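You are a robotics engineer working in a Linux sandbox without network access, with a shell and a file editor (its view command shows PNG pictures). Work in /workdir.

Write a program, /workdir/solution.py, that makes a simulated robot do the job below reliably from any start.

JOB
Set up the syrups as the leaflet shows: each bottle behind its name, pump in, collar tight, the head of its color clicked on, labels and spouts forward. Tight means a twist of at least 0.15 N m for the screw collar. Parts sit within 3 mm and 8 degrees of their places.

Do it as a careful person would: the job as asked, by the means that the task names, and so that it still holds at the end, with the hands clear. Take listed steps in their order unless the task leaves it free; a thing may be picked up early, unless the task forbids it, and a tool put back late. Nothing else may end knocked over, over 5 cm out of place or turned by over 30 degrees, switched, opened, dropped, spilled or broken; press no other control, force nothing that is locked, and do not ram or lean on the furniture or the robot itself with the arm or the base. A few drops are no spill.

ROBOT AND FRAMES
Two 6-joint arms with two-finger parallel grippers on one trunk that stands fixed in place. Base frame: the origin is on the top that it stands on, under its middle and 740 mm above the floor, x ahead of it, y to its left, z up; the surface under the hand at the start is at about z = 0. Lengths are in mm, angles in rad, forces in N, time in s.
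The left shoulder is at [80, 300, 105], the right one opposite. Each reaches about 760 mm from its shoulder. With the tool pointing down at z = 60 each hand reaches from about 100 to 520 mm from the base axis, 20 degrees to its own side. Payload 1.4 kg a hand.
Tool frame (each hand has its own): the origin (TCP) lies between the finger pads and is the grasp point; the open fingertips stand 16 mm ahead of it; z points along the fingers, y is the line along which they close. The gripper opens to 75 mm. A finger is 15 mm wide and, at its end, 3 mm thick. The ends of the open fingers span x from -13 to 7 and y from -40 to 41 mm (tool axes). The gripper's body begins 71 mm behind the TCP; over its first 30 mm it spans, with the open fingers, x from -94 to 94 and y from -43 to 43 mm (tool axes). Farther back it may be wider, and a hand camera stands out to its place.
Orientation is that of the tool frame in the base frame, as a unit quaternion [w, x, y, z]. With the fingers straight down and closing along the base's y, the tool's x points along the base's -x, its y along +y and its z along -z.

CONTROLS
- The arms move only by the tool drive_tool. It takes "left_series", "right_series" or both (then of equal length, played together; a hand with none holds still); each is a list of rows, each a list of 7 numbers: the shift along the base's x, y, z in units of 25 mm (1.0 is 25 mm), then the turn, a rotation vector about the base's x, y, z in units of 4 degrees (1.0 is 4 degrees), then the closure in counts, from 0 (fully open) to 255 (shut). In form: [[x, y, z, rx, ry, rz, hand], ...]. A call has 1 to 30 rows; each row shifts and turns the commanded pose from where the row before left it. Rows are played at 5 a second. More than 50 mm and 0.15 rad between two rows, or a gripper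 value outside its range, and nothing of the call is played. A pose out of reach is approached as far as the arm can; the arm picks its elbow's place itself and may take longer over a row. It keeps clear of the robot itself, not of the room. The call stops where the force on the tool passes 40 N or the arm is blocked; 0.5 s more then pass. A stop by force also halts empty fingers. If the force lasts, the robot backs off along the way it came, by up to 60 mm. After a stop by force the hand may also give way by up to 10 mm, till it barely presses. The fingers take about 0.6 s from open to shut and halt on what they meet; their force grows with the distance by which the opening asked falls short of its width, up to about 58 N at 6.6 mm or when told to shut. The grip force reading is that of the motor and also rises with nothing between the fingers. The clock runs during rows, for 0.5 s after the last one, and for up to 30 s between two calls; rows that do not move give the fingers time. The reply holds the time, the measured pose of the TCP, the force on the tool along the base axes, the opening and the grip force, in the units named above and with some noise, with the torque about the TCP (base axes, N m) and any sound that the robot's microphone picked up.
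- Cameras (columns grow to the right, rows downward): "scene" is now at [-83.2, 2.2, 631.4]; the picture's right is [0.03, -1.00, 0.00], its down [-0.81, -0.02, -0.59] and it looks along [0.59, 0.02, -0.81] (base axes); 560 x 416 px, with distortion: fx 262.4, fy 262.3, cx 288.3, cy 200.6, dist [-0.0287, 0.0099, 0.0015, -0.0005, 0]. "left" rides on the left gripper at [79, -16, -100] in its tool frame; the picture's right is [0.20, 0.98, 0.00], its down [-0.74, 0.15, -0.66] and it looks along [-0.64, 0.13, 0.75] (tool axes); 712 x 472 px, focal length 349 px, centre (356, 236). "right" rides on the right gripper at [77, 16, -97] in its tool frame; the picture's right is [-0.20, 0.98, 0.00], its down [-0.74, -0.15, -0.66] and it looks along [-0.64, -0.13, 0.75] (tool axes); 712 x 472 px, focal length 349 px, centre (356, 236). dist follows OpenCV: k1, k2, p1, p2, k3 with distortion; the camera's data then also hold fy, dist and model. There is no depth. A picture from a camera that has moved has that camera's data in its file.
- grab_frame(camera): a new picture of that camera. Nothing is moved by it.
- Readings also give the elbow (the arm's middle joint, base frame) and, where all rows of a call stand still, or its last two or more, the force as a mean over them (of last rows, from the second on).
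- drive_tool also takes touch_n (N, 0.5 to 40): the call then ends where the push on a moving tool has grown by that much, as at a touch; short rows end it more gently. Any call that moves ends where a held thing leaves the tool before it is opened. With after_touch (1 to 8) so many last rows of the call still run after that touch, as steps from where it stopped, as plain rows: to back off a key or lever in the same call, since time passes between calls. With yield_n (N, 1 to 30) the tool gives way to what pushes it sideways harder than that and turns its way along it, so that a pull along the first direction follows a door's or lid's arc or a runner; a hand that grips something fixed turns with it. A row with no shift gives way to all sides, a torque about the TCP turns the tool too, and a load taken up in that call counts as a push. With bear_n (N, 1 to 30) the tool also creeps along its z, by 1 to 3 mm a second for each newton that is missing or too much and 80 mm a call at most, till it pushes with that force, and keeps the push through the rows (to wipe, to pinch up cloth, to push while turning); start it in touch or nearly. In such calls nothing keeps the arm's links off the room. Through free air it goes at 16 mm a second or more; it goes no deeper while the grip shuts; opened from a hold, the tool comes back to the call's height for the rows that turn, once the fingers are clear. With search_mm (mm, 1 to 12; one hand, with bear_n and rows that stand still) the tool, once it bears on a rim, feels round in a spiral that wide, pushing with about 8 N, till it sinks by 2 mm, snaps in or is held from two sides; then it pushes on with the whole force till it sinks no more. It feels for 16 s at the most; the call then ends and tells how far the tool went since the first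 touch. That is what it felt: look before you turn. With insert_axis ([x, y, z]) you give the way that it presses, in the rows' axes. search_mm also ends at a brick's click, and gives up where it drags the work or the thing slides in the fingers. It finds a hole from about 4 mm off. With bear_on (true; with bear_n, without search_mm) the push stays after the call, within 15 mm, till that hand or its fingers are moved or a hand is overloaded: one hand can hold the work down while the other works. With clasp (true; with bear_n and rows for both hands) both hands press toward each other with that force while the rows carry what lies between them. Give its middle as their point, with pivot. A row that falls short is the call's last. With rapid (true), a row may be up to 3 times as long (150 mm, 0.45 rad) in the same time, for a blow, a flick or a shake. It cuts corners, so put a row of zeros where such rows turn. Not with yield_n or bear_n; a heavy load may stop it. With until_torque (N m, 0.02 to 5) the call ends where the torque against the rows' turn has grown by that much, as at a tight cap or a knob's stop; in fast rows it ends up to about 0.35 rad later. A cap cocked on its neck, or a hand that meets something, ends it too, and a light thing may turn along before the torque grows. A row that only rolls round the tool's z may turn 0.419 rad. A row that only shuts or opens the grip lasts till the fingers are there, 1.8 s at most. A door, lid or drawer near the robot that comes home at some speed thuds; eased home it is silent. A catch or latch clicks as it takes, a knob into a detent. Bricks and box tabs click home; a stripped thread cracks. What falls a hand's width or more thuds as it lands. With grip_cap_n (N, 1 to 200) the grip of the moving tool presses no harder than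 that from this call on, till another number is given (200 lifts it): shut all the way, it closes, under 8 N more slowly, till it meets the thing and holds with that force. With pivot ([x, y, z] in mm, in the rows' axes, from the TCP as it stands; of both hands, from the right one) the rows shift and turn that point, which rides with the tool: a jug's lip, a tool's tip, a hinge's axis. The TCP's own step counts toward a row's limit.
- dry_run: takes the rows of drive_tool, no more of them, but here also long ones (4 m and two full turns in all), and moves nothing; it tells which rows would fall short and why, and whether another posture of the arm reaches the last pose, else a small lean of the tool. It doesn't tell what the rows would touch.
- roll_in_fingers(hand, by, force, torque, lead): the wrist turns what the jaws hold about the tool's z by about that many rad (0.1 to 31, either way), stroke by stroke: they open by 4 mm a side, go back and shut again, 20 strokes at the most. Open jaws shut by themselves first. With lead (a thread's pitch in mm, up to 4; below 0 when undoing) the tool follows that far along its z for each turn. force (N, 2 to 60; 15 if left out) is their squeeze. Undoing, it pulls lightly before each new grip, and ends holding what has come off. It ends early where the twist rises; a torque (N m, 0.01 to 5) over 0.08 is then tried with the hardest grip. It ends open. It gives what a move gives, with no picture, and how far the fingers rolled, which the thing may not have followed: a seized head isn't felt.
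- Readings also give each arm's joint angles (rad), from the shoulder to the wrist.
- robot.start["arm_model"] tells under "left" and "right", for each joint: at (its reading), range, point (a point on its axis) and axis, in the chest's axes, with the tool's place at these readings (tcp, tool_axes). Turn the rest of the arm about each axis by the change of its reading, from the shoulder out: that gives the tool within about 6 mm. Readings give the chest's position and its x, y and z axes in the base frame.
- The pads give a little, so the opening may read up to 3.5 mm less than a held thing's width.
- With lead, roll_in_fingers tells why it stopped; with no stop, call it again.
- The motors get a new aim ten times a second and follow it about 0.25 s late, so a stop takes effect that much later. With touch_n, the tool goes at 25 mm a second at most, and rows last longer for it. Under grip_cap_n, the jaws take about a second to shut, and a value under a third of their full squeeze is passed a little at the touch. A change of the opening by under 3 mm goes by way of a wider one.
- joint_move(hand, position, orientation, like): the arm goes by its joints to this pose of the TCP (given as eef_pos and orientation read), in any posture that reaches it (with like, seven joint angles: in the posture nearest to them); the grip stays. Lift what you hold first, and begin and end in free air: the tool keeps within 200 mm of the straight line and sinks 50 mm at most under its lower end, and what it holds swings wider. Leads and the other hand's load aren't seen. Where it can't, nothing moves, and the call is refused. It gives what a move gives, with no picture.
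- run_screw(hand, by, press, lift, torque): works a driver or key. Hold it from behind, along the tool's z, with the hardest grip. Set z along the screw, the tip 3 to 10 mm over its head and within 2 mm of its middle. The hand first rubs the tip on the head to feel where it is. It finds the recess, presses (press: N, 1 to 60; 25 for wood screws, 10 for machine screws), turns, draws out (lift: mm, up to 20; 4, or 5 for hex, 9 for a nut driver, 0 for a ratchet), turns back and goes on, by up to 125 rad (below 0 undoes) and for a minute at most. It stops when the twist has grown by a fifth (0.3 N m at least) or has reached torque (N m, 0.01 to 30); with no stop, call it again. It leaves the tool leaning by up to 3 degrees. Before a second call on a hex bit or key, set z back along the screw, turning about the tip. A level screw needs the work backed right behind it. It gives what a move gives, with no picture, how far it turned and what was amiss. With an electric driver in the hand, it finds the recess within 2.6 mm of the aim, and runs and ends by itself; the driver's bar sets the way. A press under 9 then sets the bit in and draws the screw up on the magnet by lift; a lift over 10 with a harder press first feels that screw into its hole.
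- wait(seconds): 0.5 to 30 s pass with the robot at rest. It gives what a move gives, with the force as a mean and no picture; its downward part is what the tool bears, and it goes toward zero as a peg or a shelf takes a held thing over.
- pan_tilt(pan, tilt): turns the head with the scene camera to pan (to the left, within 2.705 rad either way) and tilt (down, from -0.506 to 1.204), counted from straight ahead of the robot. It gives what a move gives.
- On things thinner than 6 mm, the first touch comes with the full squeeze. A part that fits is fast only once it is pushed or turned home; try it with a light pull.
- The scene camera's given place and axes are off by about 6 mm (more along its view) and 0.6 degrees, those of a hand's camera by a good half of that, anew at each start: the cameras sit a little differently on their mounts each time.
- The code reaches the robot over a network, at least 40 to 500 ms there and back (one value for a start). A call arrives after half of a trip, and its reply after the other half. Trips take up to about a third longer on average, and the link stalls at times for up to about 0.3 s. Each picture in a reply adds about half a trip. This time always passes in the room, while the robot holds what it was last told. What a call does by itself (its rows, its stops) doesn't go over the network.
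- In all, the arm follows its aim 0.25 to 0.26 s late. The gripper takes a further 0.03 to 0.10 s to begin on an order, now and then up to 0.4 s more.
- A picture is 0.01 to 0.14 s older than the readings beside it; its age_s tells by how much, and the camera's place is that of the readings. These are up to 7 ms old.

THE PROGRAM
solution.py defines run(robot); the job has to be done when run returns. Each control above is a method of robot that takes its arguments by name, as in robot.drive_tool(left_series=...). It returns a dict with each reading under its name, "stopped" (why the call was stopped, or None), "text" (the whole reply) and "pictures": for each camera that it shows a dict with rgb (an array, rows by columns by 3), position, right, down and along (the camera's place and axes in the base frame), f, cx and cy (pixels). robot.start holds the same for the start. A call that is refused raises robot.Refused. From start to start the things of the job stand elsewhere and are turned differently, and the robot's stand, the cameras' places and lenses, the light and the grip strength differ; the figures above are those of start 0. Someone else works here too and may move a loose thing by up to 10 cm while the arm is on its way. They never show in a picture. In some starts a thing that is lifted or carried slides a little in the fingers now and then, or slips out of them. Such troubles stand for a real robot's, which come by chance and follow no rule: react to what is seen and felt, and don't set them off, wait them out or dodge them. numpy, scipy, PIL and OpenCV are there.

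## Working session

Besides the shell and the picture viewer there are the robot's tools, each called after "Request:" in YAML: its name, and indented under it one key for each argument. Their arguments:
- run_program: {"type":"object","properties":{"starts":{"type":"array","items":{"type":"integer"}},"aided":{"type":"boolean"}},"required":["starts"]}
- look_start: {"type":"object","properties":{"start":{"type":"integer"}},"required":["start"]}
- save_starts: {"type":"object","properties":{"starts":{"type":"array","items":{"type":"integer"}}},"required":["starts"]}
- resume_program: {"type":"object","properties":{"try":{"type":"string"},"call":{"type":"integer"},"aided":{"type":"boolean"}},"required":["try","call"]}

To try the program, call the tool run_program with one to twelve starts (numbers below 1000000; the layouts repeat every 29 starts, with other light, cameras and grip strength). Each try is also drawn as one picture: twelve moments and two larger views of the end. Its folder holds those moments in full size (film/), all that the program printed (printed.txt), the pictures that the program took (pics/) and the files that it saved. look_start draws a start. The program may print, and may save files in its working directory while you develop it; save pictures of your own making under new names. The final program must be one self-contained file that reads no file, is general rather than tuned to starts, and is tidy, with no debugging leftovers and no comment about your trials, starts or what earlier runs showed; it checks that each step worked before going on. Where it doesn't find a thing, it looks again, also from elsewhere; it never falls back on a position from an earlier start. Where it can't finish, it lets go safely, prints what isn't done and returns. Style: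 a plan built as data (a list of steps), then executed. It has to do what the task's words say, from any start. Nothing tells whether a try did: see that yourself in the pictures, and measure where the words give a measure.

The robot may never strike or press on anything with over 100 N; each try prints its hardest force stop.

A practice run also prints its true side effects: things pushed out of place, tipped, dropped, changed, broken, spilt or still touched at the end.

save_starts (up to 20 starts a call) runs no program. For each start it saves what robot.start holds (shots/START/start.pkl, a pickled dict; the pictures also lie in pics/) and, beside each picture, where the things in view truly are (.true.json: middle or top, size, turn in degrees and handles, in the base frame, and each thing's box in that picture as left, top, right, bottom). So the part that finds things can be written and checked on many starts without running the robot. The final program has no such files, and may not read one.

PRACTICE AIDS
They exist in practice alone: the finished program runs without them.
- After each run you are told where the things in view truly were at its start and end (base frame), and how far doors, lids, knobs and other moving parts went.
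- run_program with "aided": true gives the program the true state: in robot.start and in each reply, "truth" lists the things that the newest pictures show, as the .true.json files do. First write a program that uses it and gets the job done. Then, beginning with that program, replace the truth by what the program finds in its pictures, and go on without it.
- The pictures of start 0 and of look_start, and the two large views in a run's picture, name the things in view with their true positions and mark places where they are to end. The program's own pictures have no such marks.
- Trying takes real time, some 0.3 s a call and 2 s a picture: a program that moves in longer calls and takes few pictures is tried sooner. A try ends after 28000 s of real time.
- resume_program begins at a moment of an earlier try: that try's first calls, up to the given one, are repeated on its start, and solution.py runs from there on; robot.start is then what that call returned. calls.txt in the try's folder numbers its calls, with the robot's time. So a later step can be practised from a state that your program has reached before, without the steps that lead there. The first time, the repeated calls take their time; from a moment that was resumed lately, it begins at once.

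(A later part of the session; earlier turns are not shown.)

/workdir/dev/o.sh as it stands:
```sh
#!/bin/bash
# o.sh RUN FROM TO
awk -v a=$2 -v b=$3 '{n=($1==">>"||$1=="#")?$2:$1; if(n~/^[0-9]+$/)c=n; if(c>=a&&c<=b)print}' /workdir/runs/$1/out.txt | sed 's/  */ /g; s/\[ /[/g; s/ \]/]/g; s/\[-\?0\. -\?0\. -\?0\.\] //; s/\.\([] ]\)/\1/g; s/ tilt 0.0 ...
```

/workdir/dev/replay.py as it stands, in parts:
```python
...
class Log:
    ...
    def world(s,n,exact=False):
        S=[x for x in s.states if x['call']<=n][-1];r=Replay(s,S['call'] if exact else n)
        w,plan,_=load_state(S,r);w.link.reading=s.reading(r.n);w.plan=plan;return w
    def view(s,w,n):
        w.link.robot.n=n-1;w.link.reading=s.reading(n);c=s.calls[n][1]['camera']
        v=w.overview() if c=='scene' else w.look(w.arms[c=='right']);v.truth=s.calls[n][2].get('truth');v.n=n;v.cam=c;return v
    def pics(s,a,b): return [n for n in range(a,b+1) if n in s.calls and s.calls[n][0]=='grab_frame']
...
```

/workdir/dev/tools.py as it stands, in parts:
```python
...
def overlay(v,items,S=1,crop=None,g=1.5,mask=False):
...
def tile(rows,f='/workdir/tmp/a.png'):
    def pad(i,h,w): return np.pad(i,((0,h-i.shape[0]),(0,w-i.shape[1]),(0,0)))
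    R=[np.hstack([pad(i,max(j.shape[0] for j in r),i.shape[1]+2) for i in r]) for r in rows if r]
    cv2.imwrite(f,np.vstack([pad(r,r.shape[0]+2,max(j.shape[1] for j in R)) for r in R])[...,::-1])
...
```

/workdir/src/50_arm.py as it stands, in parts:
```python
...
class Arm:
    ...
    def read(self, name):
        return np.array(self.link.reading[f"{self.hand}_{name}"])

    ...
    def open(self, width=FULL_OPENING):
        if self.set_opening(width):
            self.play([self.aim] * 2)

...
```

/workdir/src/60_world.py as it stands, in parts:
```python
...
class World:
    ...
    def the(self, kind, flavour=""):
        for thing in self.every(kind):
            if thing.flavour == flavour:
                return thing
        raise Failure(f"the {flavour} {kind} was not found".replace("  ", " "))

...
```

```bash
cd /workdir; cat src/80_job.py
```

```text
# ----------------------------------------------------------------- the job

ROUGHLY, CLOSELY, WELL_ENOUGH = 12 * DEG, 3 * DEG, 5 * DEG     # how far a front may be off
TRIES = 5


def racked(world, flavour, *parts):
    """The bottle of a flavour, provided that it stands in its cup and has the parts named."""
    bottle = world.the("bottle", flavour)
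    if bottle.host is not world.the("rack"):
        raise Failure(f"the {bottle} is not in its cup")
    for kind in parts:
        if not world.part_of(bottle, kind):
            raise Failure(f"the {bottle} has no {kind}")
    return bottle


def read_front(world, thing, bottle, low, high):
    """Look at a bottle between two heights, from ever other sides, until a thing's front is plain.

    Gives how far that is from facing forward, and the views."""
    empty_hands(world)
    views, front, expected = [], bottle.host.pose.yaw, thing.pose.yaw
    marks = column_marks(bottle.pose.p, low, high, BOTTLE_RADIUS)
    for count, angle in enumerate((38, 60, 15)):
        for arm in world.arms:
            if count:
                world.park(world.other(arm))
            if world.aim_camera(arm, marks, world.with_riders(bottle), [front - arm.side * angle * DEG]):
                views.append(world.look(arm))
        confirm(world, bottle, views[-2:])
        doubt, off = world.find_front(thing, views), wrap(thing.pose.yaw - front)
        surprising = not count and abs(wrap(thing.pose.yaw - expected)) > 30 * DEG
        if doubt < 6 * DEG + 0.4 * abs(off) and not surprising:
            return off, views
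    raise Failure(f"the front of the {thing} does not show")


def height_over_seat(world, part, views):
    """How much higher on its bottle a part shows than it should."""
    bottle = part.host
    seen = world.sighted([part], views, (2, 2, 4, 0, 0, 4))
    if seen is None:
        raise Missing(part)
    below = world.part_of(bottle, "collar") if part.kind == "head" else bottle
    base = world.sighted([below], views, (2, 2, 1.5, 0, 0, 0)) or below.pose
    return (seen.p - part.pose.p)[2] - (base.p - below.pose.p)[2]


def add_part(world, bottle, kind, flavour=""):
    if not world.part_of(bottle, kind):
        loose = [thing for thing in world.every(kind)
                 if thing.flavour == flavour and thing.host not in world.every("bottle")]
        if not loose:
            raise Failure(f"no {kind} was found for the {bottle}")
        bring(world, loose, seat_site(bottle, kind))
        height_over_seat(world, world.part_of(bottle, kind), [world.look(arm) for arm in world.arms])


def move_away(world, thing, suits):
    takes = grasp_strains(world, thing, thing.site)
    arm, hold, spot = stopover(world, thing, takes, np.zeros(takes.shape), suits)
    take(world, arm, thing, hold)
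    put(world, arm, thing, suited_site(world, arm, thing, spot) or suited_site(world, arm, thing, spot, True) or spot)


def free_cornered_parts(world):
    """Move into the open what would be hard to get at once the rack is full."""
    rack, later = world.the("rack"), copy(world)
    later.things = [thing for thing in world.things if thing.kind not in ("bottle", "pump")]
    later.fixed = world.fixed + [block.placed(cup_site(rack, slot).pose) for slot in range(4)
                                 for block in BLOCKS["bottle"] + [drum(COLLAR_RADIUS, 0, HEAD_SEAT)]]

    def grasps(thing, site):
        return np.isfinite(grasp_strains(later, thing, site)).sum()

    empty_hands(world)
    for thing in world.every("collar") + world.every("head"):
        if grasps(thing, thing.site) < 4:
            move_away(world, thing, lambda site: norm(site.pose.p - rack.pose.p) > 260 and grasps(thing, site) > 40)


def stand_bottle(world, flavour):
    bottle, rack = world.the("bottle", flavour), world.the("rack")
    cup = cup_site(rack, rack.names.index(flavour))
    if bottle.host is not rack or norm(bottle.pose.p - cup.pose.p) > 20:
        bring(world, [bottle], cup)
    confirm(world, bottle, [world.look(arm) for arm in world.arms])


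def face_label(world, flavour, limit):
    bottle = racked(world, flavour)
    for count in range(6):
        off, _ = read_front(world, bottle, bottle, 60, 110)
        if abs(off) < max(limit, WELL_ENOUGH * (count > 2)):
            return
        turned = turn(world, world.part_of(bottle, "collar") or bottle, -off)
        bottle.pose = bottle.pose.swung(turned, bottle.pose.p)
    raise Failure("the label does not come to face forward")


def insert_pump(world, flavour):
    add_part(world, racked(world, flavour), "pump")


def slip_on_collar(world, flavour):
    add_part(world, racked(world, flavour, "pump"), "collar")


def room_to_twist(world, bottle, collar):
    """Move the small parts away that keep a hand from holding the bottle well. Gives the plan for the twist."""
    for count in range(5):
        plan = plan_twist(world, bottle, collar)
        if plan and (plan[2] < -25 * DEG or count > 2):
            return plan
        loose = [thing for thing in world.things if thing.host is None and thing.kind in ("head", "collar")]
        ideal = plan_twist(world, bottle, collar, loose)
        if ideal is None:
            break
        if plan and plan[2] <= ideal[2]:
            return plan
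        swept = np.vstack([world.other(ideal[0]).spheres(pose) for pose in visit(ideal[3])])

        def distance(place):
            return sphere_distance(place.pose([(0, 0, 15), (-30, 0, 15)]), swept).min()

        move_away(world, min(loose, key=distance), lambda site: distance(site) > 110)
    raise Failure(f"the hands cannot both get at the {bottle}")


def tighten_collar(world, flavour):
    bottle = racked(world, flavour, "collar")
    collar = world.part_of(bottle, "collar")
    empty_hands(world)
    world.review()
    arm, first, stroke, hold = room_to_twist(world, bottle, collar)
    holder, planned = world.other(arm), bottle.pose.p
    world.make_room(holder, [hold])
    holder.open(HOLD_OPENING)
    world.travel(holder, backed(hold, HOLD_APPROACH))
    holder.settle(hold.shifted(confirm(world, bottle, [world.look(holder)]).p - planned), 1.2, step=10)
    if abs(holder.shut(GRIP_FORCE) - 2 * BOTTLE_RADIUS) > 6:
        raise Missing(bottle)
    arm.open(TWIST_OPENING)
    world.travel(arm, backed(first, APPROACH), False)
    off = confirm(world, bottle, [world.look(each) for each in world.arms]).p - planned
    first = first.shifted(off * (1, 1, 0))
    arm.settle(first, 1.5, step=12)
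    screw_down(arm, collar, first, stroke)
    arm.line(backed(arm.aim, APPROACH), 12)
    world.make_room(holder, [backed(hold, HOLD_APPROACH)], 10)
    holder.open(HOLD_OPENING)
    holder.line(backed(holder.aim, HOLD_APPROACH), 12)
    collar.local = standing(0, 0, COLLAR_TIGHT)
    if height_over_seat(world, collar, [world.look(each) for each in world.arms]) > 3:
        raise Failure("the collar stopped short of its seat")
    bottle.sealed = True


def click_on_head(world, flavour):
    bottle = racked(world, flavour, "collar")
    if not bottle.sealed:
        raise Failure(f"the collar of the {bottle} is not tight")
    add_part(world, bottle, "head", flavour)


def press_again(world, head):
    strains = grasp_strains(world, head, head.site, lifted=False)
    cost, a, hold = best_transfer("head", strains, strains)
    if cost == np.inf:
        raise Failure(f"no hand can press the {head} down")
    arm = world.arms[a]
    close_on(world, arm, head, hold)
    press_home(arm, arm.pose, arm.link.snaps)
    arm.line(arm.pose, 4)
    let_go(arm, GRIPS["head"].width)


def face_spout(world, flavour):
    """Turn the head to the front; the bottle may turn along, so its label is checked each time."""
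    bottle = racked(world, flavour, "head")
    head = world.part_of(bottle, "head")
    for count in range(5):
        face_label(world, flavour, WELL_ENOUGH)
        off, views = read_front(world, head, bottle, 165, 235)
        if height_over_seat(world, head, views) > 2.5:
            press_again(world, head)
        elif abs(off) > WELL_ENOUGH:
            head.pose = head.pose.swung(turn(world, head, -off), head.pose.p)
        else:
            return
    raise Failure("the head does not come to sit right")


@dataclass
class Step:
    stage: int          # the steps of one stage may be taken in any order
    text: str
    action: callable
    tries: int = 0
    needed: bool = True


STAGES = (("stand the {} bottle behind its name", stand_bottle),
          ("turn the {} label forward", partial(face_label, limit=ROUGHLY)),
          ("put a pump into the {} bottle", insert_pump),
          ("slip a collar over the {} pump", slip_on_collar),
          ("screw the {} collar tight", tighten_collar),
          ("bring the {} label back to the front", partial(face_label, limit=CLOSELY)),
          ("click the {} head on", click_on_head),
          ("see that the {} spout and label face forward", face_spout))


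def make_plan():
    return [Step(0, "move cornered parts into the open", free_cornered_parts, needed=False)] + [
        Step(stage, text.format(flavour), partial(action, flavour=flavour))
        for stage, (text, action) in enumerate(STAGES, 1) for flavour in reversed(FLAVOURS)]


def draw_back(world, arm):
    """Take a hand off what it may touch: upward if it holds something, else back along its fingers."""
    space, held = world.space(arm), world.part_of(arm)
    way, options = UP if held else -arm.pose.R[:, 2], []
    for distance in range(0, 160 if held else 70, 10):
        pose = arm.pose.shifted(distance * way)
        options.append((space.strain([pose], -99, 0) + 0.005 * distance, pose))
        if options[-1][0] > (np.inf if held else 2 * options[0][0] + 1):
            break
    best = min(options, key=lambda option: option[0])
    if best is not options[0]:
        arm.line(best[1], 10)


def recover(world, trouble):
    """After a failed step: open the empty hands, draw both back, and find what has gone missing."""
    missing = [trouble.thing] if isinstance(trouble, Missing) else []
    world.link.call("wait", seconds=1.0)
    for arm in world.arms:
        held = world.part_of(arm)
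        if held and not holds(arm, held):
            held.hand_to(None)
            held.pose = standing(*held.pose.p, held.pose.yaw)
            missing.append(held)
        if not world.part_of(arm):
            arm.model.load = 0.0
            if arm.closure == 255:
                arm.open(np.clip(arm.opening + 18, 45, FULL_OPENING))
    for arm in sorted(world.arms, key=lambda arm: -arm.pose.p[2]):
        attempt(draw_back, world, arm)
    for thing in missing:
        world.hunt(thing)


def execute(world, plan):
    """Take the steps in turn, a failed one again later in its stage. Gives those left undone."""
    undone = []
    while plan:
        step = plan.pop(0)
        step.tries += 1
        trouble = attempt(step.action, world)
        if trouble is None:
            print(f"Done: {step.text}.")
            continue
        print(f"Could not {step.text}: {trouble}.")
        mishap = attempt(recover, world, trouble)
        if mishap:
            print(f"Could not recover: {mishap}.")
        if step.tries == TRIES:
            undone.append(step)
        else:
            holding = any(world.part_of(arm) for arm in world.arms)
            plan.insert(0 if holding else sum(later.stage == step.stage for later in plan), step)
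    return undone


def lay_down(world, arm):
    """Lower what a hand still holds onto free table, and let go of it."""
    thing = world.part_of(arm)
    for spot in free_spots(world, thing)[:40]:
        site = suited_site(world, arm, thing, spot, any_yaw=True)
        if site and world.fly(arm, site.pose.shifted(30 * UP) @ thing.local.inverse()):
            lower(arm, thing, site.pose)
            thing.hand_to(None)
            return let_go(arm, GRIPS[thing.kind].width)
    raise Failure(f"there is no place to leave the {thing}")


def clear_hands(world):
    for arm in sorted(world.arms, key=lambda arm: world.part_of(arm) is None):
        for way_out in (set_aside, lay_down):
            trouble = world.part_of(arm) and attempt(way_out, world, arm)
            if trouble:
                attempt(recover, world, trouble)
        attempt(world.park, arm)


def run(robot):
    world, plan = World(robot), make_plan()
    trouble = attempt(world.survey)
    if trouble:
        print(f"Could not survey the table: {trouble}.")
    undone = [step for step in (plan if trouble else execute(world, plan)) if step.needed]
    clear_hands(world)
    for step in undone:
        print(f"Not done: {step.text}.")
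    if not undone:
        print("All four syrups are set up.")
```

```bash
cd /workdir; cat dev/replay.py dev/tools.py tmp/ev.py; cat dev/full.py | head -120; for n in 62 31 46; do echo == $n; python tmp/ev.py 023_start$n | head -30; done
```

```text
exec(open('/workdir/dev/tools.py').read());exec(open('/workdir/dev/full.py').read())
class Log:
    "calls numbered as in calls.txt"
    def __init__(s,run):
        L=load(run);s.start=L[0][2];s.states=[r for n,k,r in L if n=='state'];C=[e for e in L[1:] if e[0]!='state']
        first=[i for i,e in enumerate(L) if e[0]=='state'];s.off=s.states[0]['call']-(first[0]-1) if first else 0
        s.calls={i+1+s.off:e for i,e in enumerate(C)}
    def reading(s,n): return next(s.calls[i][2] for i in range(n,0,-1) if 'clock' in s.calls[i][2])
    def world(s,n,exact=False):
        S=[x for x in s.states if x['call']<=n][-1];r=Replay(s,S['call'] if exact else n)
        w,plan,_=load_state(S,r);w.link.reading=s.reading(r.n);w.plan=plan;return w
    def view(s,w,n):
        w.link.robot.n=n-1;w.link.reading=s.reading(n);c=s.calls[n][1]['camera']
        v=w.overview() if c=='scene' else w.look(w.arms[c=='right']);v.truth=s.calls[n][2].get('truth');v.n=n;v.cam=c;return v
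    def pics(s,a,b): return [n for n in range(a,b+1) if n in s.calls and s.calls[n][0]=='grab_frame']
    def show(s,a,b):
        w=s.world(a)
        for n in range(a,b+1):
            c,k,r=s.calls[n]
            if c!='drive_tool': print(n,c,k);continue
            h='left' if 'left_series' in k else 'right';rows=np.array(k[h+'_series']);w.link.reading=r;A=w.arms[h=='right']
            print(n,h[0],len(rows),(rows[:,:3].sum(0)*25).round(1),int(rows[-1,6]),'->',A.pose.p.round(1),desc(A.pose).split(']')[1],'w',A.opening,'F',A.read('force'),'q',(A.q/DEG).round(1),r['stopped'] or '',*re.findall('heard.*',r['text']))
class Replay:
    class Refused(Exception): pass
    def __init__(s,log,n): s.log=log;s.n=n;s.truths=[]
    def __getattr__(s,name):
        def f(**k):
            s.n+=1;c,kk,r=s.log.calls[s.n]
            if c!=name or k.get('camera')!=kk.get('camera'): raise RuntimeError(f'diverged at {s.n}: {name} vs {c}')
            if c=='grab_frame' and r.get('truth'): s.truths=s.truths[-3:]+[r['truth']]
            return fat(r)
        return f
import pickle,glob,sys,time,json
for f in sorted(glob.glob('/workdir/src/[1-9]*.py')): exec(compile(open(f).read(),f,'exec'))
np.set_printoptions(precision=2,suppress=True,linewidth=220)
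def bright(v,g=1.5): return (255*np.clip(v.rgb*(g/255),0,1)**.8).astype(np.uint8)
def overlay(v,items,S=1,crop=None,g=1.5,mask=False):
    im=bright(v,g)
    if mask: im[cv2.Canny((v.map('open')*255).astype(np.uint8),50,100)>0]=(255,0,0)
    im=cv2.resize(im,None,fx=S,fy=S,interpolation=cv2.INTER_CUBIC);P=[]
    for shape,pose in items:
        px=shape_pixels(v,shape,pose);P.append(px); f,a,w,s=match_edges(v,shape,pose,2)
        for p,ww,ss in zip(px,w,s):
            if abs(p).max()<3000: cv2.circle(im,tuple(((p+.5)*S*8-4).astype(int)),8 if S>1 else 5,(0,255,255) if ww>.1 else (255,0,255) if ss else (90,90,255),-1,cv2.LINE_AA,3)
    if crop:
        c=np.clip(np.median(np.vstack(P),0),crop,np.array(v.rgb.shape[1::-1])-crop); im=im[int((c[1]-crop[1])*S):int((c[1]+crop[1])*S),int((c[0]-crop[0])*S):int((c[0]+crop[0])*S)]
    return np.ascontiguousarray(im[::-1,::-1]) if v.tool is not None else im
def tile(rows,f='/workdir/tmp/a.png'):
    def pad(i,h,w): return np.pad(i,((0,h-i.shape[0]),(0,w-i.shape[1]),(0,0)))
    R=[np.hstack([pad(i,max(j.shape[0] for j in r),i.shape[1]+2) for i in r]) for r in rows if r]
    cv2.imwrite(f,np.vstack([pad(r,r.shape[0]+2,max(j.shape[1] for j in R)) for r in R])[...,::-1])
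def fit_free(make,x0,sig,views,reaches=(8,5,3,2,2),hidden=None):
    "make(x)->(shape,pose)"
    x0=np.array(x0,float);sig=np.array(sig,float);z=np.zeros(len(x0))
    for reach in reaches:
        found,across,weight,ins=(np.concatenate(p) for p in zip(*[match_edges(v,*make(x0+z*sig),reach,hidden) for v in views]))
        f=lambda z:((np.vstack([shape_pixels(v,*make(x0+z*sig)) for v in views])-found)*across).sum(1)
        r=f(z);J=np.array([(f(z+1e-3*e)-r)/1e-3 for e in np.eye(len(z))]).T
        for s in np.geomspace(reach,max(.15*reach,.6),5):
            w=weight/(1+(r/s)**2)**2;d=-np.linalg.solve(J.T*w@J+np.eye(len(z)),J.T@(w*r)+z);z=z+d;r=r+J@d
    print('  support %.2f'%(((abs(r)<1.5)&(weight>.1)).sum()/ins.sum()),'med %.2f'%np.median(abs(r[weight>.1])),end=' ')
    return x0+z*sig
def oldviews(run):
    g={};exec(open('/workdir/dev/cal0.py').read(),g)
    return [View(dict(rgb=v['rgb'],f=349.,cx=356,cy=236),Pose(v['p'],v['R']),Pose(v['tp'],v['tR']),v['r'][v['h']+'_gripper_width']) for v in g['calviews'](run)]
def cal0():
    L,E,P=pickle.load(open('/workdir/tmp/cal0.pkl','rb'))
    V=[]
    for d in L:
        v=View(dict(rgb=d['rgb'],f=349.,cx=356,cy=236),Pose(*d['cam']),Pose(*d['tool']),d['w']);v.h=d['h'];V.append(v)
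    return V,E,P
def load(run):
    d=sorted(glob.glob(f'/workdir/runs/{run}'))or sorted(glob.glob(f'/workdir/runs/{run}*'))
    f=open(d[-1]+'/log.pk','rb');L=[]
    while True:
        try: L.append(pickle.load(f))
        except EOFError: return L
def fat(r):
    r=dict(r)
    if r.get('pictures'): r['pictures']={c:dict(p,rgb=cv2.imdecode(p['rgb'],1)) for c,p in r['pictures'].items()}
    return r
def alltruth(L):
    T=[]
    for n,k,r in L[::-1]:
        for t in (r.get('truth')or[]):
            if not any(u['name']==t['name'] and np.allclose(u['centre'],t['centre'],atol=2) for u in T): T.append(t)
    return T
def survey(run):
    L=load(run);st=fat(L[0][2]);M={h:ArmModel(st,h) for h in('left','right')};V=[];S=[]
    for n,k,r in L:
        if 'clock' in r: last=r
        if n=='grab_frame':
            c=k['camera'];p=fat(r)['pictures'][c]
            if c=='scene': S.append(p)
            else: V.append(M[c].view(p,last[c+'_gripper_width']))
    return M,V,S,alltruth(L)
exec(open('/workdir/dev/replay.py').read())
def nm(i): return 'fin%d'%i if i<34 else 'palm%d'%(i-34) if i<56 else 'cam' if i==56 else 'link%d'%(i-57)
for run in sys.argv[1:]:
    L=Log(run);last=-9
    for n,(c,k,r) in L.calls.items():
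        m=re.findall(r'(the arm would meet[^;]*|joint \d at its end|can.t take that pose|leant on something, up to \d+|hand on the robot|blocked)',r['text'])
        if not m or n<L.states[0]['call']: continue
        w=L.world(n);h='left' if 'left_series' in k else 'right';A=w.arms[h=='right'];a,b=A.spheres(),w.other(A).spheres()
        D=cdist(a[:,:3],b[:,:3])-a[:,3:]-b[:,3];i,j=np.unravel_index(D.argmin(),D.shape)
        g=Solids(w.fixed[:2]).distance(a[:,:3])-a[:,3];t=g.argmin()
        print(run[-2:],n,h[0],m[0][-22:],re.findall(r'short by ([\d.]+) mm and ([\d.]+)',r['text'])[-1:],desc(A.pose),'q',(A.q/DEG).round(),'arms',nm(i),nm(j),round(D.min()),'trunk',nm(t),round(g[t]),a[t].round() if g[t]<40 else '')
import base64,zlib
RESUME=None;T0=time.time();WALL=11000
def P_(p): return (p.p,p.R)
def dump_state(w,plan):
    T=w.things
    return dict(call=SPY.n,start={k:v for k,v in START.items() if k not in('truth','pictures')},pics={c:dict(p,rgb=None) for c,p in START['pictures'].items()},
      arms=[dict(errors=a.model.errors.copy(),load=a.model.load,closure=a.closure,order=P_(a.order),aimed=a.aimed,drag=a.drag) for a in w.arms],
      things=[dict({k:v for k,v in t.__dict__.items() if k not in('shape','host','local')},local=P_(t.local),host=None if t.host is None else (T+w.arms).index(t.host)) for t in T],
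      cam=P_(w.head_camera_error),unseen=[(P_(b.pose),b.half) for b in w.unseen],plan=[(s.stage,s.text,s.tries) for s in plan])
def load_state(S,robot):
    st=dict(S['start'],pictures={c:dict(p,rgb=np.zeros((472,712,3),np.uint8)) for c,p in S['pics'].items()});robot.start=st
    w=World(robot)
    for a,d in zip(w.arms,S['arms']):
        a.model.errors=d['errors'].copy();a.model.load=d['load'];a.closure=d['closure'];a.order=Pose(*d['order']);a.aimed=d['aimed'];a.drag=d['drag']
        w.open_views[a]=a.model.view(st['pictures'][a.hand],75)
    for d in S['things']:
        k,f=d['kind'],d['flavour'];sh=globals()[k+'_shape']
        t=Thing(k,sh(f) if f else sh(d['names']) if k=='rack' else sh,f);t.__dict__.update(d);t.local=Pose(*d['local']);w.things.append(t)
    for t in w.things: t.host=None if t.host is None else (w.things+w.arms)[t.host]
    w.head_camera_error=Pose(*S['cam']);w.unseen=[Block(Pose(*p),h) for p,h in S['unseen']]
    steps={(s.stage,s.text):s for s in make_plan()};plan=[]
    for a,b,c in S['plan']:
        if (a,b) in steps: steps[a,b].tries=c;plan.append(steps[a,b])
    return w,plan,st
def desc(p): return '%s h%.0f t%.0f'%(p.p.round(),wrap(bearing(p.R[:,1])-np.pi/2)/DEG,np.arccos(-p.R[2,2])/DEG)
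def G_(a,b): g=a.gap_to(b);return '%s %s'%(g[:3].round(1),(g[3:]/DEG).round(1))
MID={'bottle':(0,0,77.5),'pump':(0,0,85),'collar':(0,0,10),'head':(-14,0,12)}
def true_(t,pose=None):
    pose=pose or t.pose
    if t.kind not in MID: return ''
    c=pose(MID[t.kind]);C=[u for r in SPY.truths[-2:] for u in r if u['name'].endswith(t.kind)]
    if not C: return ''
    u=min(C,key=lambda u:norm(c-u['centre']))
    return '[err %s tilt %.1f/%.1f yaw %.0f/%.0f]'%((c-u['centre']).round(1),pose.lean/DEG,u.get('tilt',0),pose.yaw/DEG,wrap((u['yaw']+90)*DEG)/DEG)
def instrument():
    g=globals()
    def hook(owner,name):
        def deco(f):
            old=g[name] if owner is None else getattr(owner,name)
            def new(*a,**k): return f(old,*a,**k)
            if owner is None: g[name]=new
            else: setattr(owner,name,new)
        return deco
    def say(*a): print('   ',SPY.n,*a)
    @hook(None,'attempt')
    def _(old,*a):
        t=old(*a)
        if t and not isinstance(t,Failure): traceback.print_exception(t,file=sys.stdout)
        return t
    @hook(World,'hunt')
    def _(old,w,t):
        say('hunt',t,t.pose.p.round());r=old(w,t);say('found',t,t.host and str(t.host),t.pose.p.round(),true_(t));return r
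    @hook(None,'confirm')
    def _(old,w,t,v):
        b=t.pose;r=old(w,t,v);say('confirm',t,G_(b,r),true_(t,r));return r
    @hook(None,'close_on')
    def _(old,w,a,t,h,*x):
        say('close_on',t,a.hand,desc(t.pose@h));r=old(w,a,t,h,*x);say('closed',a.opening,G_(t.pose@h,a.pose));return r
    @hook(None,'measure_hold')
    def _(old,w,a,t,v):
        b=t.pose;r=old(w,a,t,v);say('hold',t,G_(b,t.pose),'pres',[np.round(presence(t.shape,t.pose,[x],w.solids([t])),2).tolist() for x in v],true_(t));return r
    @hook(None,'measure_site')
    def _(old,w,s,v):
        r=old(w,s,v);say('site',G_(s.pose,r),true_(s.host,s.host.pose.shifted(r.p-s.pose.p)));return r
    @hook(None,'lower')
    def _(old,a,t,goal):
        say('lower from',G_(goal,t.pose),a.hand,desc(a.pose));r=old(a,t,goal);say('lowered %.1f'%r,G_(goal,t.pose),'lag',G_(a.aim,a.pose),a.read('force'));return r
    @hook(None,'press_home')
    def _(old,a,tool,s):
        r=old(a,tool,s);say('pressed',r,G_(tool,a.pose),'lag',G_(a.aim,a.pose),a.read('force'));return r
    @hook(None,'swing')
    def _(old,a,*x,**k):
        r=old(a,*x,**k);say('swing',a.hand,desc(a.pose),'w',a.opening,'lag',G_(a.aim,a.pose),a.read('force'),a.read('ft_torque').tolist());return r
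    @hook(None,'height_over_seat')
    def _(old,w,p,v):
        r=old(w,p,v);say('over seat',p,round(r,1),true_(p));return r
    @hook(None,'plan_twist')
    def _(old,*x):
        r=old(*x);say('twist plan',r and (r[0].hand,desc(r[1]),round(r[2]/DEG),desc(r[3])));return r
    @hook(World,'find_front')
    def _(old,w,t,v):
        r=old(w,t,v)
        if t.kind in('head','bottle'): say('front',t,round(t.pose.yaw/DEG,1),'doubt',round(r/DEG),true_(t))
        return r
    @hook(World,'aim_camera')
    def _(old,w,a,marks,s,liked,*r):
        ok=old(w,a,marks,s,liked,*r);c=a.pose@a.model.mount();d=marks.mean(0)-c.p
        say('aim',a.hand,ok,'dist %.0f off %.0f elev %.0f'%(norm(d),abs(wrap(bearing(d)-np.array(liked))).min()/DEG,np.arcsin(-d[2]/norm(d))/DEG));return ok
    @hook(World,'survey')
    def _(old,w):
        r=old(w)
        for t in w.things: say(t,t.pose.p.round(1),round(t.pose.yaw/DEG,1),true_(t))
        return r
    @hook(None,'execute')
    def _(old,w,plan):
        for s in plan:
            def act(w,s=s,do=s.action):
                s.tries-=1;SPY.put(('state',{},dump_state(w,[s]+plan)));s.tries+=1
                print('>>',SPY.n,'t=%.0f cpu=%.0f wall=%.0f'%(w.link.reading['clock'],time.process_time(),time.time()-T0),s.text)
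                if time.time()-T0>WALL or abs(T0-BUILT)<20000 and time.time()>BUILT+WALL+1500: raise RuntimeError('wall clock cap')
                return do(w)
            s.action=act
        return old(w,plan)
run0=run
def run(robot):
    global SPY,START,make_plan
    out=sys.stdout;sys.stdout=open("out.txt","w",buffering=1);np.set_printoptions(suppress=True,linewidth=200,precision=1)
    print('began',round(T0-BUILT));SPY=Spy(robot);START=robot.start;instrument()
    try:
        if RESUME:
            S=pickle.loads(zlib.decompress(base64.b64decode(RESUME)));w,plan,START=load_state(S,SPY);SPY.n=S['call'];w.link.call('wait',seconds=.5)
            w.survey=lambda:None;make_plan=lambda:plan[:STEPS];globals()['World']=lambda r:w
        run0(SPY)
    except Exception: traceback.print_exc(file=sys.stdout);traceback.print_exc(file=out)
    sys.stdout.flush();print(*[l for l in open('out.txt') if l.startswith(('Could','Not','All','The '))][:8],sep='',file=out)
== 62
== 31
31 814 l can't take that pose [('0.0', '0.07')] [335. 112. 183.] h-17 t31 q [-38.  -1.  95.  58. -11. -21.] arms fin1 fin25 13 trunk link9 212 
31 874 r can't take that pose [('0.0', '0.052')] [334. 189. 184.] h78 t47 q [ 57.  33.  59.  43. -16. -18.] arms fin0 fin31 16 trunk link8 143 
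== 46
```

```bash
cd /workdir; grep -n -v '^ ' runs/023_start62/out.txt | head -30; dev/o.sh 023_start62 60 330 | head -120
```

```text
1:began 149
29:>> 63 t=114 cpu=83 wall=630 move cornered parts into the open
30:Done: move cornered parts into the open.
31:>> 63 t=114 cpu=92 wall=666 stand the lavender bottle behind its name
49:Could not stand the lavender bottle behind its name: the grip was lost.
55:>> 126 t=225 cpu=106 wall=846 stand the mint bottle behind its name
79:Could not stand the mint bottle behind its name: the mint bottle did not go into its place.
80:>> 224 t=338 cpu=122 wall=1066 stand the mint bottle behind its name
82:Could not stand the mint bottle behind its name: the left arm was stopped: something holds the hand back.
83:>> 230 t=354 cpu=123 wall=1097 stand the mint bottle behind its name
85:Could not stand the mint bottle behind its name: the left arm was stopped: something holds the hand back.
86:>> 238 t=375 cpu=127 wall=1145 stand the mint bottle behind its name
88:Could not stand the mint bottle behind its name: the left arm was stopped: something holds the hand back.
89:>> 245 t=393 cpu=129 wall=1185 stand the mint bottle behind its name
105:Could not stand the mint bottle behind its name: a pose is out of the left arm's reach.
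106:>> 332 t=490 cpu=142 wall=1424 stand the raspberry bottle behind its name
112:The lemon head has been moved.
113:Could not stand the raspberry bottle behind its name: things have been moved.
114:>> 344 t=516 cpu=147 wall=1479 stand the raspberry bottle behind its name
123:Done: stand the raspberry bottle behind its name.
124:>> 378 t=547 cpu=153 wall=1547 stand the lemon bottle behind its name
130:Could not stand the lemon bottle behind its name: the grip was lost.
136:>> 398 t=578 cpu=157 wall=1592 stand the lavender bottle behind its name
138:Done: stand the lavender bottle behind its name.
139:>> 400 t=578 cpu=157 wall=1595 stand the lemon bottle behind its name
152:Done: stand the lemon bottle behind its name.
153:>> 441 t=627 cpu=164 wall=1699 turn the lavender label forward
163:Could not turn the lavender label forward: the lavender bottle is not where it should be.
167:The rack has shifted.
170:>> 528 t=807 cpu=180 wall=1939 turn the mint label forward
 62 front lemon bottle -105.0 doubt 2 [err [-7.7 -0.7 -0.5] yaw -105/-104]
 62 front raspberry bottle 18.5 doubt 6 [err [-7.8 -1.5 -0.5] yaw 18/21]
 62 front mint bottle 6.5 doubt 2 [err [-7.7 -0.8 -0.5] yaw 6/6]
 62 front lavender bottle 31.0 doubt 1 [err [-8.3 -0.9 -0.5] yaw 31/30]
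 62 front lemon head -10.0 doubt 2 [err [-9.2 -1.7 0] yaw -10/-10]
 62 front raspberry head -35.5 doubt 1 [err [-8.6 -0.5 0] yaw -35/-35]
 62 front mint head 2.2 doubt 2 [err [-9.7 -1.4 0] yaw 2/1]
 62 front lavender head 4.5 doubt 0 [err [-8.3 -1 0] yaw 4/5]
 63 lemon bottle [339.2 464.8 0] -105.0 [err [-7.8 -1.2 -0.5] yaw -105/-104]
 63 raspberry bottle [439 381.1 0] 18.5 [err [-8 -1.9 -0.5] yaw 18/21]
 63 mint bottle [388.2 238.1 0] 6.5 [err [-7.8 -0.9 -0.5] yaw 6/6]
 63 lavender bottle [220.8 311.9 0] 31.0 [err [-8.2 -1.1 -0.5] yaw 31/30]
 63 rack [276.1 218.9 0] -0.2 
 63 leaflet [440 88.3 0] -0.0 
 63 stand [437.5 -279.6 0] -18.8 
 63 collar [362.3 -51.3 0] 0.0 [err [-8.7 -1.3 0] yaw 0/-16]
 63 collar [320.7 -284.1 0] 0.0 [err [-9.3 -2.1 0] yaw 0/92]
 63 collar [222.9 -301.3 0] 0.0 [err [-10.1 -1.3 0] yaw 0/17]
 63 collar [261.1 -232.2 0] 0.0 [err [-8.9 -1.2 0] yaw 0/-18]
 63 lemon head [135 11.4 0] -10.0 [err [-8.8 -1.2 0] yaw -10/-10]
 63 raspberry head [163.1 177.5 0] -35.5 [err [-8.3 -0.3 0] yaw -36/-35]
 63 mint head [137 -90.9 0] 1.4 [err [-9 -1.3 0] yaw 1/1]
 63 lavender head [163.8 80.6 0] 4.9 [err [-8.1 -0.6 0] yaw 5/5]
 63 pump [461.7 -208.6 9] -18.8 [err [-9.3 -1.6 0] yaw -19/-19]
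 63 pump [445.6 -256 9] -18.8 [err [-9.4 -2 0] yaw -19/-19]
 63 pump [429.5 -303.3 9] -18.8 [err [-8.5 -2.3 0] yaw -19/-19]
 63 pump [413.3 -350.6 9] -18.8 [err [-8.7 -1.6 0] yaw -19/-19]
>> 63 t=114 cpu=83 wall=630 move cornered parts into the open
Done: move cornered parts into the open.
>> 63 t=114 cpu=92 wall=666 stand the lavender bottle behind its name
 64 close_on lavender bottle left [219 311 142] h11 t40
 67 confirm lavender bottle [-2.2 1.2 -0.2] [err [-10.3 0.1 -0.7] yaw 31/30]
 69 confirm lavender bottle [1 -1 -0.2] [err [-9.4 -0.9 -0.7] yaw 31/30]
 71 closed 25.6 [6.3 0.1 2.9] [0.2 -1.7 -0]
 74 aim right True dist 311 off 2 elev 8
 79 hold lavender bottle [-11.9 4.6 -3.9] [1.8 5 0] pres [[0.52, 0.55], [0.67, 0.98]] [err [-9.2 -1.7 0.6] tilt 5.5/5.0 yaw -1/-2]
 80 site [0 0 0] 
 83 hold lavender bottle [-0.1 -0.1 0.4] [-0 -0.1 -0] pres [[0.57, 0.55], [0.65, 0.98]] [err [-9.3 -1.8 1.1] tilt 0.3/0.0 yaw 0/-2]
 84 site [0 0 0] 
 85 lower from [0.2 -0.2 37.1] [0 -0.1 0.1] left [273 340 198] h-21 t45
 101 lowered -8.9 [0.3 -1.5 -8.9] [-0.2 -0 -0.3] lag [-5.1 -0.9 -3.5] [-0.3 1.6 0.2] [-1.3 0.4 -0.8]
 106 hold lavender bottle [1.1 -1.2 0.2] [-0.6 -0.5 -0] pres [[0.56, 0.56], [0.63, 0.98]] [err [-8.8 -1.9 0.9] tilt 0.8/1.0 yaw -0/-2]
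 107 site [0 0 0] 
 111 hold lavender bottle [-0 -0.1 -0.3] [-0.2 -0 -0] pres [[0.59, 0.56], [0.64, 0.98]] [err [-8.9 -2.1 0.4] tilt 0.4/0.0 yaw -0/-2]
 112 site [0 0 0] 
 112 lower from [-0.2 -0.5 37.9] [-0.3 -0.1 0.1] left [273 340 199] h-21 t45
 # 116 ['stopped in row 1 (left hand): the held thing left the tool; the commanded pose is now the measured one']
Could not stand the lavender bottle behind its name: the grip was lost.
 119 hunt lavender bottle [282 342 44]
 122 aim left True dist 240 off 14 elev 40
 123 aim right True dist 311 off 12 elev 23
 126 front lavender bottle -19.0 doubt 6 [err [-9.6 -4.1 15.5] yaw -19/-2]
 126 found lavender bottle rack [276 339 16] [err [-9.6 -4.1 15.5] yaw -19/-2]
>> 126 t=225 cpu=106 wall=846 stand the mint bottle behind its name
 127 close_on mint bottle left [386 238 142] h-3 t54
 132 confirm mint bottle [-0.4 -0.7 -0.1] [err [-8.2 -1.5 -0.6] yaw 6/6]
 134 confirm mint bottle [-0.2 1 0.2] [err [-8.4 -0.6 -0.3] yaw 6/6]
 135 closed 26.3 [1.2 -0.2 1.1] [-0.2 0 0.3]
 138 aim right True dist 241 off 4 elev -3
 145 hold mint bottle [-1.2 -0 0.4] [-0.1 0.2 0] pres [[0.57, 0.52], [0.68, 0.91]] [err [-8.9 0.2 1] tilt 0.7/1.0 yaw -0/-1]
 146 site [0 0 0] 
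 149 hold mint bottle [-0.2 -0.6 -0.1] [-0.4 -0 0] pres [[0.55, 0.52], [0.7, 0.93]] [err [-10 -0.5 0.6] tilt 0.4/0.0 yaw -0/0]
 150 site [0 0 0] 
 150 lower from [-0 0 39.1] [-0.4 -0.1 0.1] left [276 260 198] h-10 t54
 166 lowered -8.0 [0.3 0.7 -8] [0.1 0 0.2] lag [-7.1 1.9 -7.9] [0.5 2.5 -0] [0.4 -0.2 -0.1]
 171 hold mint bottle [0.2 -0.5 0] [-0.3 0.1 -0] pres [[0.56, 0.52], [0.68, 0.91]] [err [-9.5 -0.1 0.9] tilt 0.2/1.0 yaw -0/0]
 172 site [0 0 0] 
 176 hold mint bottle [0.1 -0.1 0.1] [-0.3 -0 0] pres [[0.54, 0.52], [0.7, 0.93]] [err [-9.1 -1.1 0.7] tilt 0.6/1.0 yaw -0/0]
 177 site [0 0 0] 
 177 lower from [0.9 -0 37.2] [-0 0.6 0.1] left [278 258 196] h-10 t53
 192 lowered -8.2 [-0.4 0.4 -8.2] [0.1 0.2 -0.2] lag [-7.5 1.8 -8.6] [0.6 2.9 -0] [0.9 -1.7 0.7]
 197 hold mint bottle [-0 -0.6 -0.1] [-0.2 0.1 0] pres [[0.56, 0.52], [0.68, 0.91]] [err [-8.8 -0.2 1.1] tilt 0.5/1.0 yaw -0/0]
 198 site [0 0 0] 
 202 hold mint bottle [0.2 -1.1 0.2] [-0.5 -0 -0] pres [[0.53, 0.52], [0.71, 0.93]] [err [-9.3 -0.7 0.8] tilt 0.3/1.0 yaw -0/0]
 203 site [0 0 0] 
 204 lower from [-0.4 -0.3 36.9] [-0.2 0.3 -0] left [276 258 195] h-10 t54
 220 lowered -9.6 [-0.3 0.5 -9.6] [0.1 0.2 0.2] lag [-7.1 1.8 -8.4] [0.7 2.7 0.1] [0.5 -0.3 1.5]
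Could not stand the mint bottle behind its name: the mint bottle did not go into its place.
>> 224 t=338 cpu=122 wall=1066 stand the mint bottle behind its name
 225 aim right True dist 241 off 4 elev 8
Could not stand the mint bottle behind its name: the left arm was stopped: something holds the hand back.
>> 230 t=354 cpu=123 wall=1097 stand the mint bottle behind its name
 231 aim right True dist 190 off 22 elev -3
Could not stand the mint bottle behind its name: the left arm was stopped: something holds the hand back.
>> 238 t=375 cpu=127 wall=1145 stand the mint bottle behind its name
 239 aim right True dist 194 off 38 elev -3
Could not stand the mint bottle behind its name: the left arm was stopped: something holds the hand back.
>> 245 t=393 cpu=129 wall=1185 stand the mint bottle behind its name
 246 aim right True dist 240 off 21 elev 12
 251 hold mint bottle [-26.9 21.8 4.6] [8.4 10.2 -0] pres [[0.47, 0.5], [0.32, 0.86]] [err [-3.7 -5.4 -0.7] tilt 13.5/20.0 yaw -30/-22]
 260 hold mint bottle [-7.4 2.8 1.3] [1.5 2.5 -0] pres [[0.27, 0.5], [0.18, 0.91]] [err [8.3 -16.5 -4.2] tilt 1.7/22.0 yaw -30/-21]
 268 hold mint bottle [-25.6 22.4 8.7] [8.9 10.8 -0] pres [[0.51, 0.49], [0.27, 0.91]] [err [1.3 -8.5 1.7] tilt 14.0/24.0 yaw -30/-22]
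 275 hold mint bottle [0 0 0] pres [[0.14, 0.5], [0.08, 0.91]] [err [14.8 -20.7 -2.5] tilt 0.6/26.0 yaw -30/-20]
 275 lower from [0.4 0.8 21] [0.3 -0.5 0.2] left [251 -42 158] h-39 t84
 288 lowered -8.6 [-0.5 0.2 -8.6] [-0.1 0.2 -0.1] lag [-1.7 1 -3.8] [1 0.8 -0.4] [-2.2 0.8 3.2]
 293 hold mint bottle [-23.7 17.3 7.9] [7.2 9.8 -0.1] pres [[0.33, 0.49], [0.25, 0.84]] [err [2 -10.7 5.7] tilt 12.7/23.0 yaw -30/-22]
 298 hold mint bottle [0 0 0] pres [[0.08, 0.49], [0.1, 0.91]] [err [15 -19.9 2.3] tilt 0.6/25.0 yaw -30/-22]
 298 lower from [0.3 -0.6 23.8] [-0.5 -0.2 -0.4] left [253 -43 157] h-39 t97
 308 lowered 17.2 [1 -5.9 17.2] [-1.7 -0.2 -0.4] lag [-3.3 -7.1 16.2] [-5.3 0.2 -1.5] [-0.5 -3.1 3.4]
 313 hold mint bottle [0 0 0] pres [[0.12, 0.49], [0.11, 0.91]] [err [15.3 -22.5 1.1] tilt 1.1/29.0 yaw -30/-21]
 317 hold mint bottle [0 0 0] pres [[0.13, 0.49], [0.05, 0.91]] [err [15.2 -22.8 1.2] tilt 0.2/28.0 yaw -30/-21]
 317 lower from [0.5 0.2 21.7] [0 -0.2 -0.1] left [253 -43 155] h-38 t96
 329 lowered 6.9 [1 -4.9 6.9] [-1.8 -0.4 -0] lag [-4.2 -3.9 11.9] [-4.4 0.4 -0.8] [-8.9 -0.6 4.2]
Could not stand the mint bottle behind its name: a pose is out of the left arm's reach.
```

```bash
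cd /workdir; rm -f tmp/a.png; cat > tmp/q.py <<'E'
exec(open('/workdir/dev/replay.py').read())
L=Log('023_start62');w=L.world(64)
for n in L.pics(1,130):
    T=L.calls[n][2].get('truth') or []
    print(n,L.calls[n][1]['camera'],[(t['name'],np.round(t['centre']).tolist(),round(t['yaw'])) for t in T if 'rack' in t['name']])
R=w.the('rack')
V=[L.view(w,n) for n in L.pics(62,84)]
print([(v.n,v.cam) for v in V])
ims=[overlay(v,[(R.shape,R.pose)]) for v in V if v.n in (63,64,78,79,80,74)]
tile([ims[:3],ims[3:]])
E
python tmp/q.py
```

```text
6 left []
8 left []
10 left []
12 left []
14 left []
16 left []
18 left []
20 left []
22 left []
24 left []
26 left []
28 left []
30 left []
32 left []
35 right []
37 right []
39 right []
41 right []
43 right []
45 right []
47 right []
49 right []
51 right []
53 right []
55 right []
57 right []
59 right []
61 right []
63 scene []
64 scene []
67 left []
69 left []
75 right []
78 left []
79 right []
80 scene [('pump rack', [275.0, 60.0, 22.0], -90)]
82 left [('pump rack', [275.0, 60.0, 22.0], -90)]
83 right [('pump rack', [275.0, 60.0, 22.0], -90)]
84 scene [('pump rack', [275.0, 60.0, 22.0], -90)]
105 left [('pump rack', [275.0, 60.0, 22.0], -90)]
106 right [('pump rack', [275.0, 60.0, 22.0], -90)]
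107 scene [('pump rack', [275.0, 60.0, 22.0], -90)]
110 left [('pump rack', [275.0, 60.0, 22.0], -90)]
111 right [('pump rack', [275.0, 60.0, 22.0], -90)]
112 scene [('pump rack', [275.0, 60.0, 22.0], -90)]
120 scene [('pump rack', [275.0, 60.0, 22.0], -90)]
124 left [('pump rack', [275.0, 60.0, 22.0], -90)]
125 right [('pump rack', [275.0, 60.0, 22.0], -90)]
126 scene [('pump rack', [275.0, 60.0, 22.0], -90)]
127 scene [('pump rack', [275.0, 60.0, 22.0], -90)]
[(63, 'scene'), (64, 'scene'), (67, 'left'), (69, 'left'), (75, 'right'), (78, 'left'), (79, 'right'), (80, 'scene'), (82, 'left'), (83, 'right'), (84, 'scene')]
```

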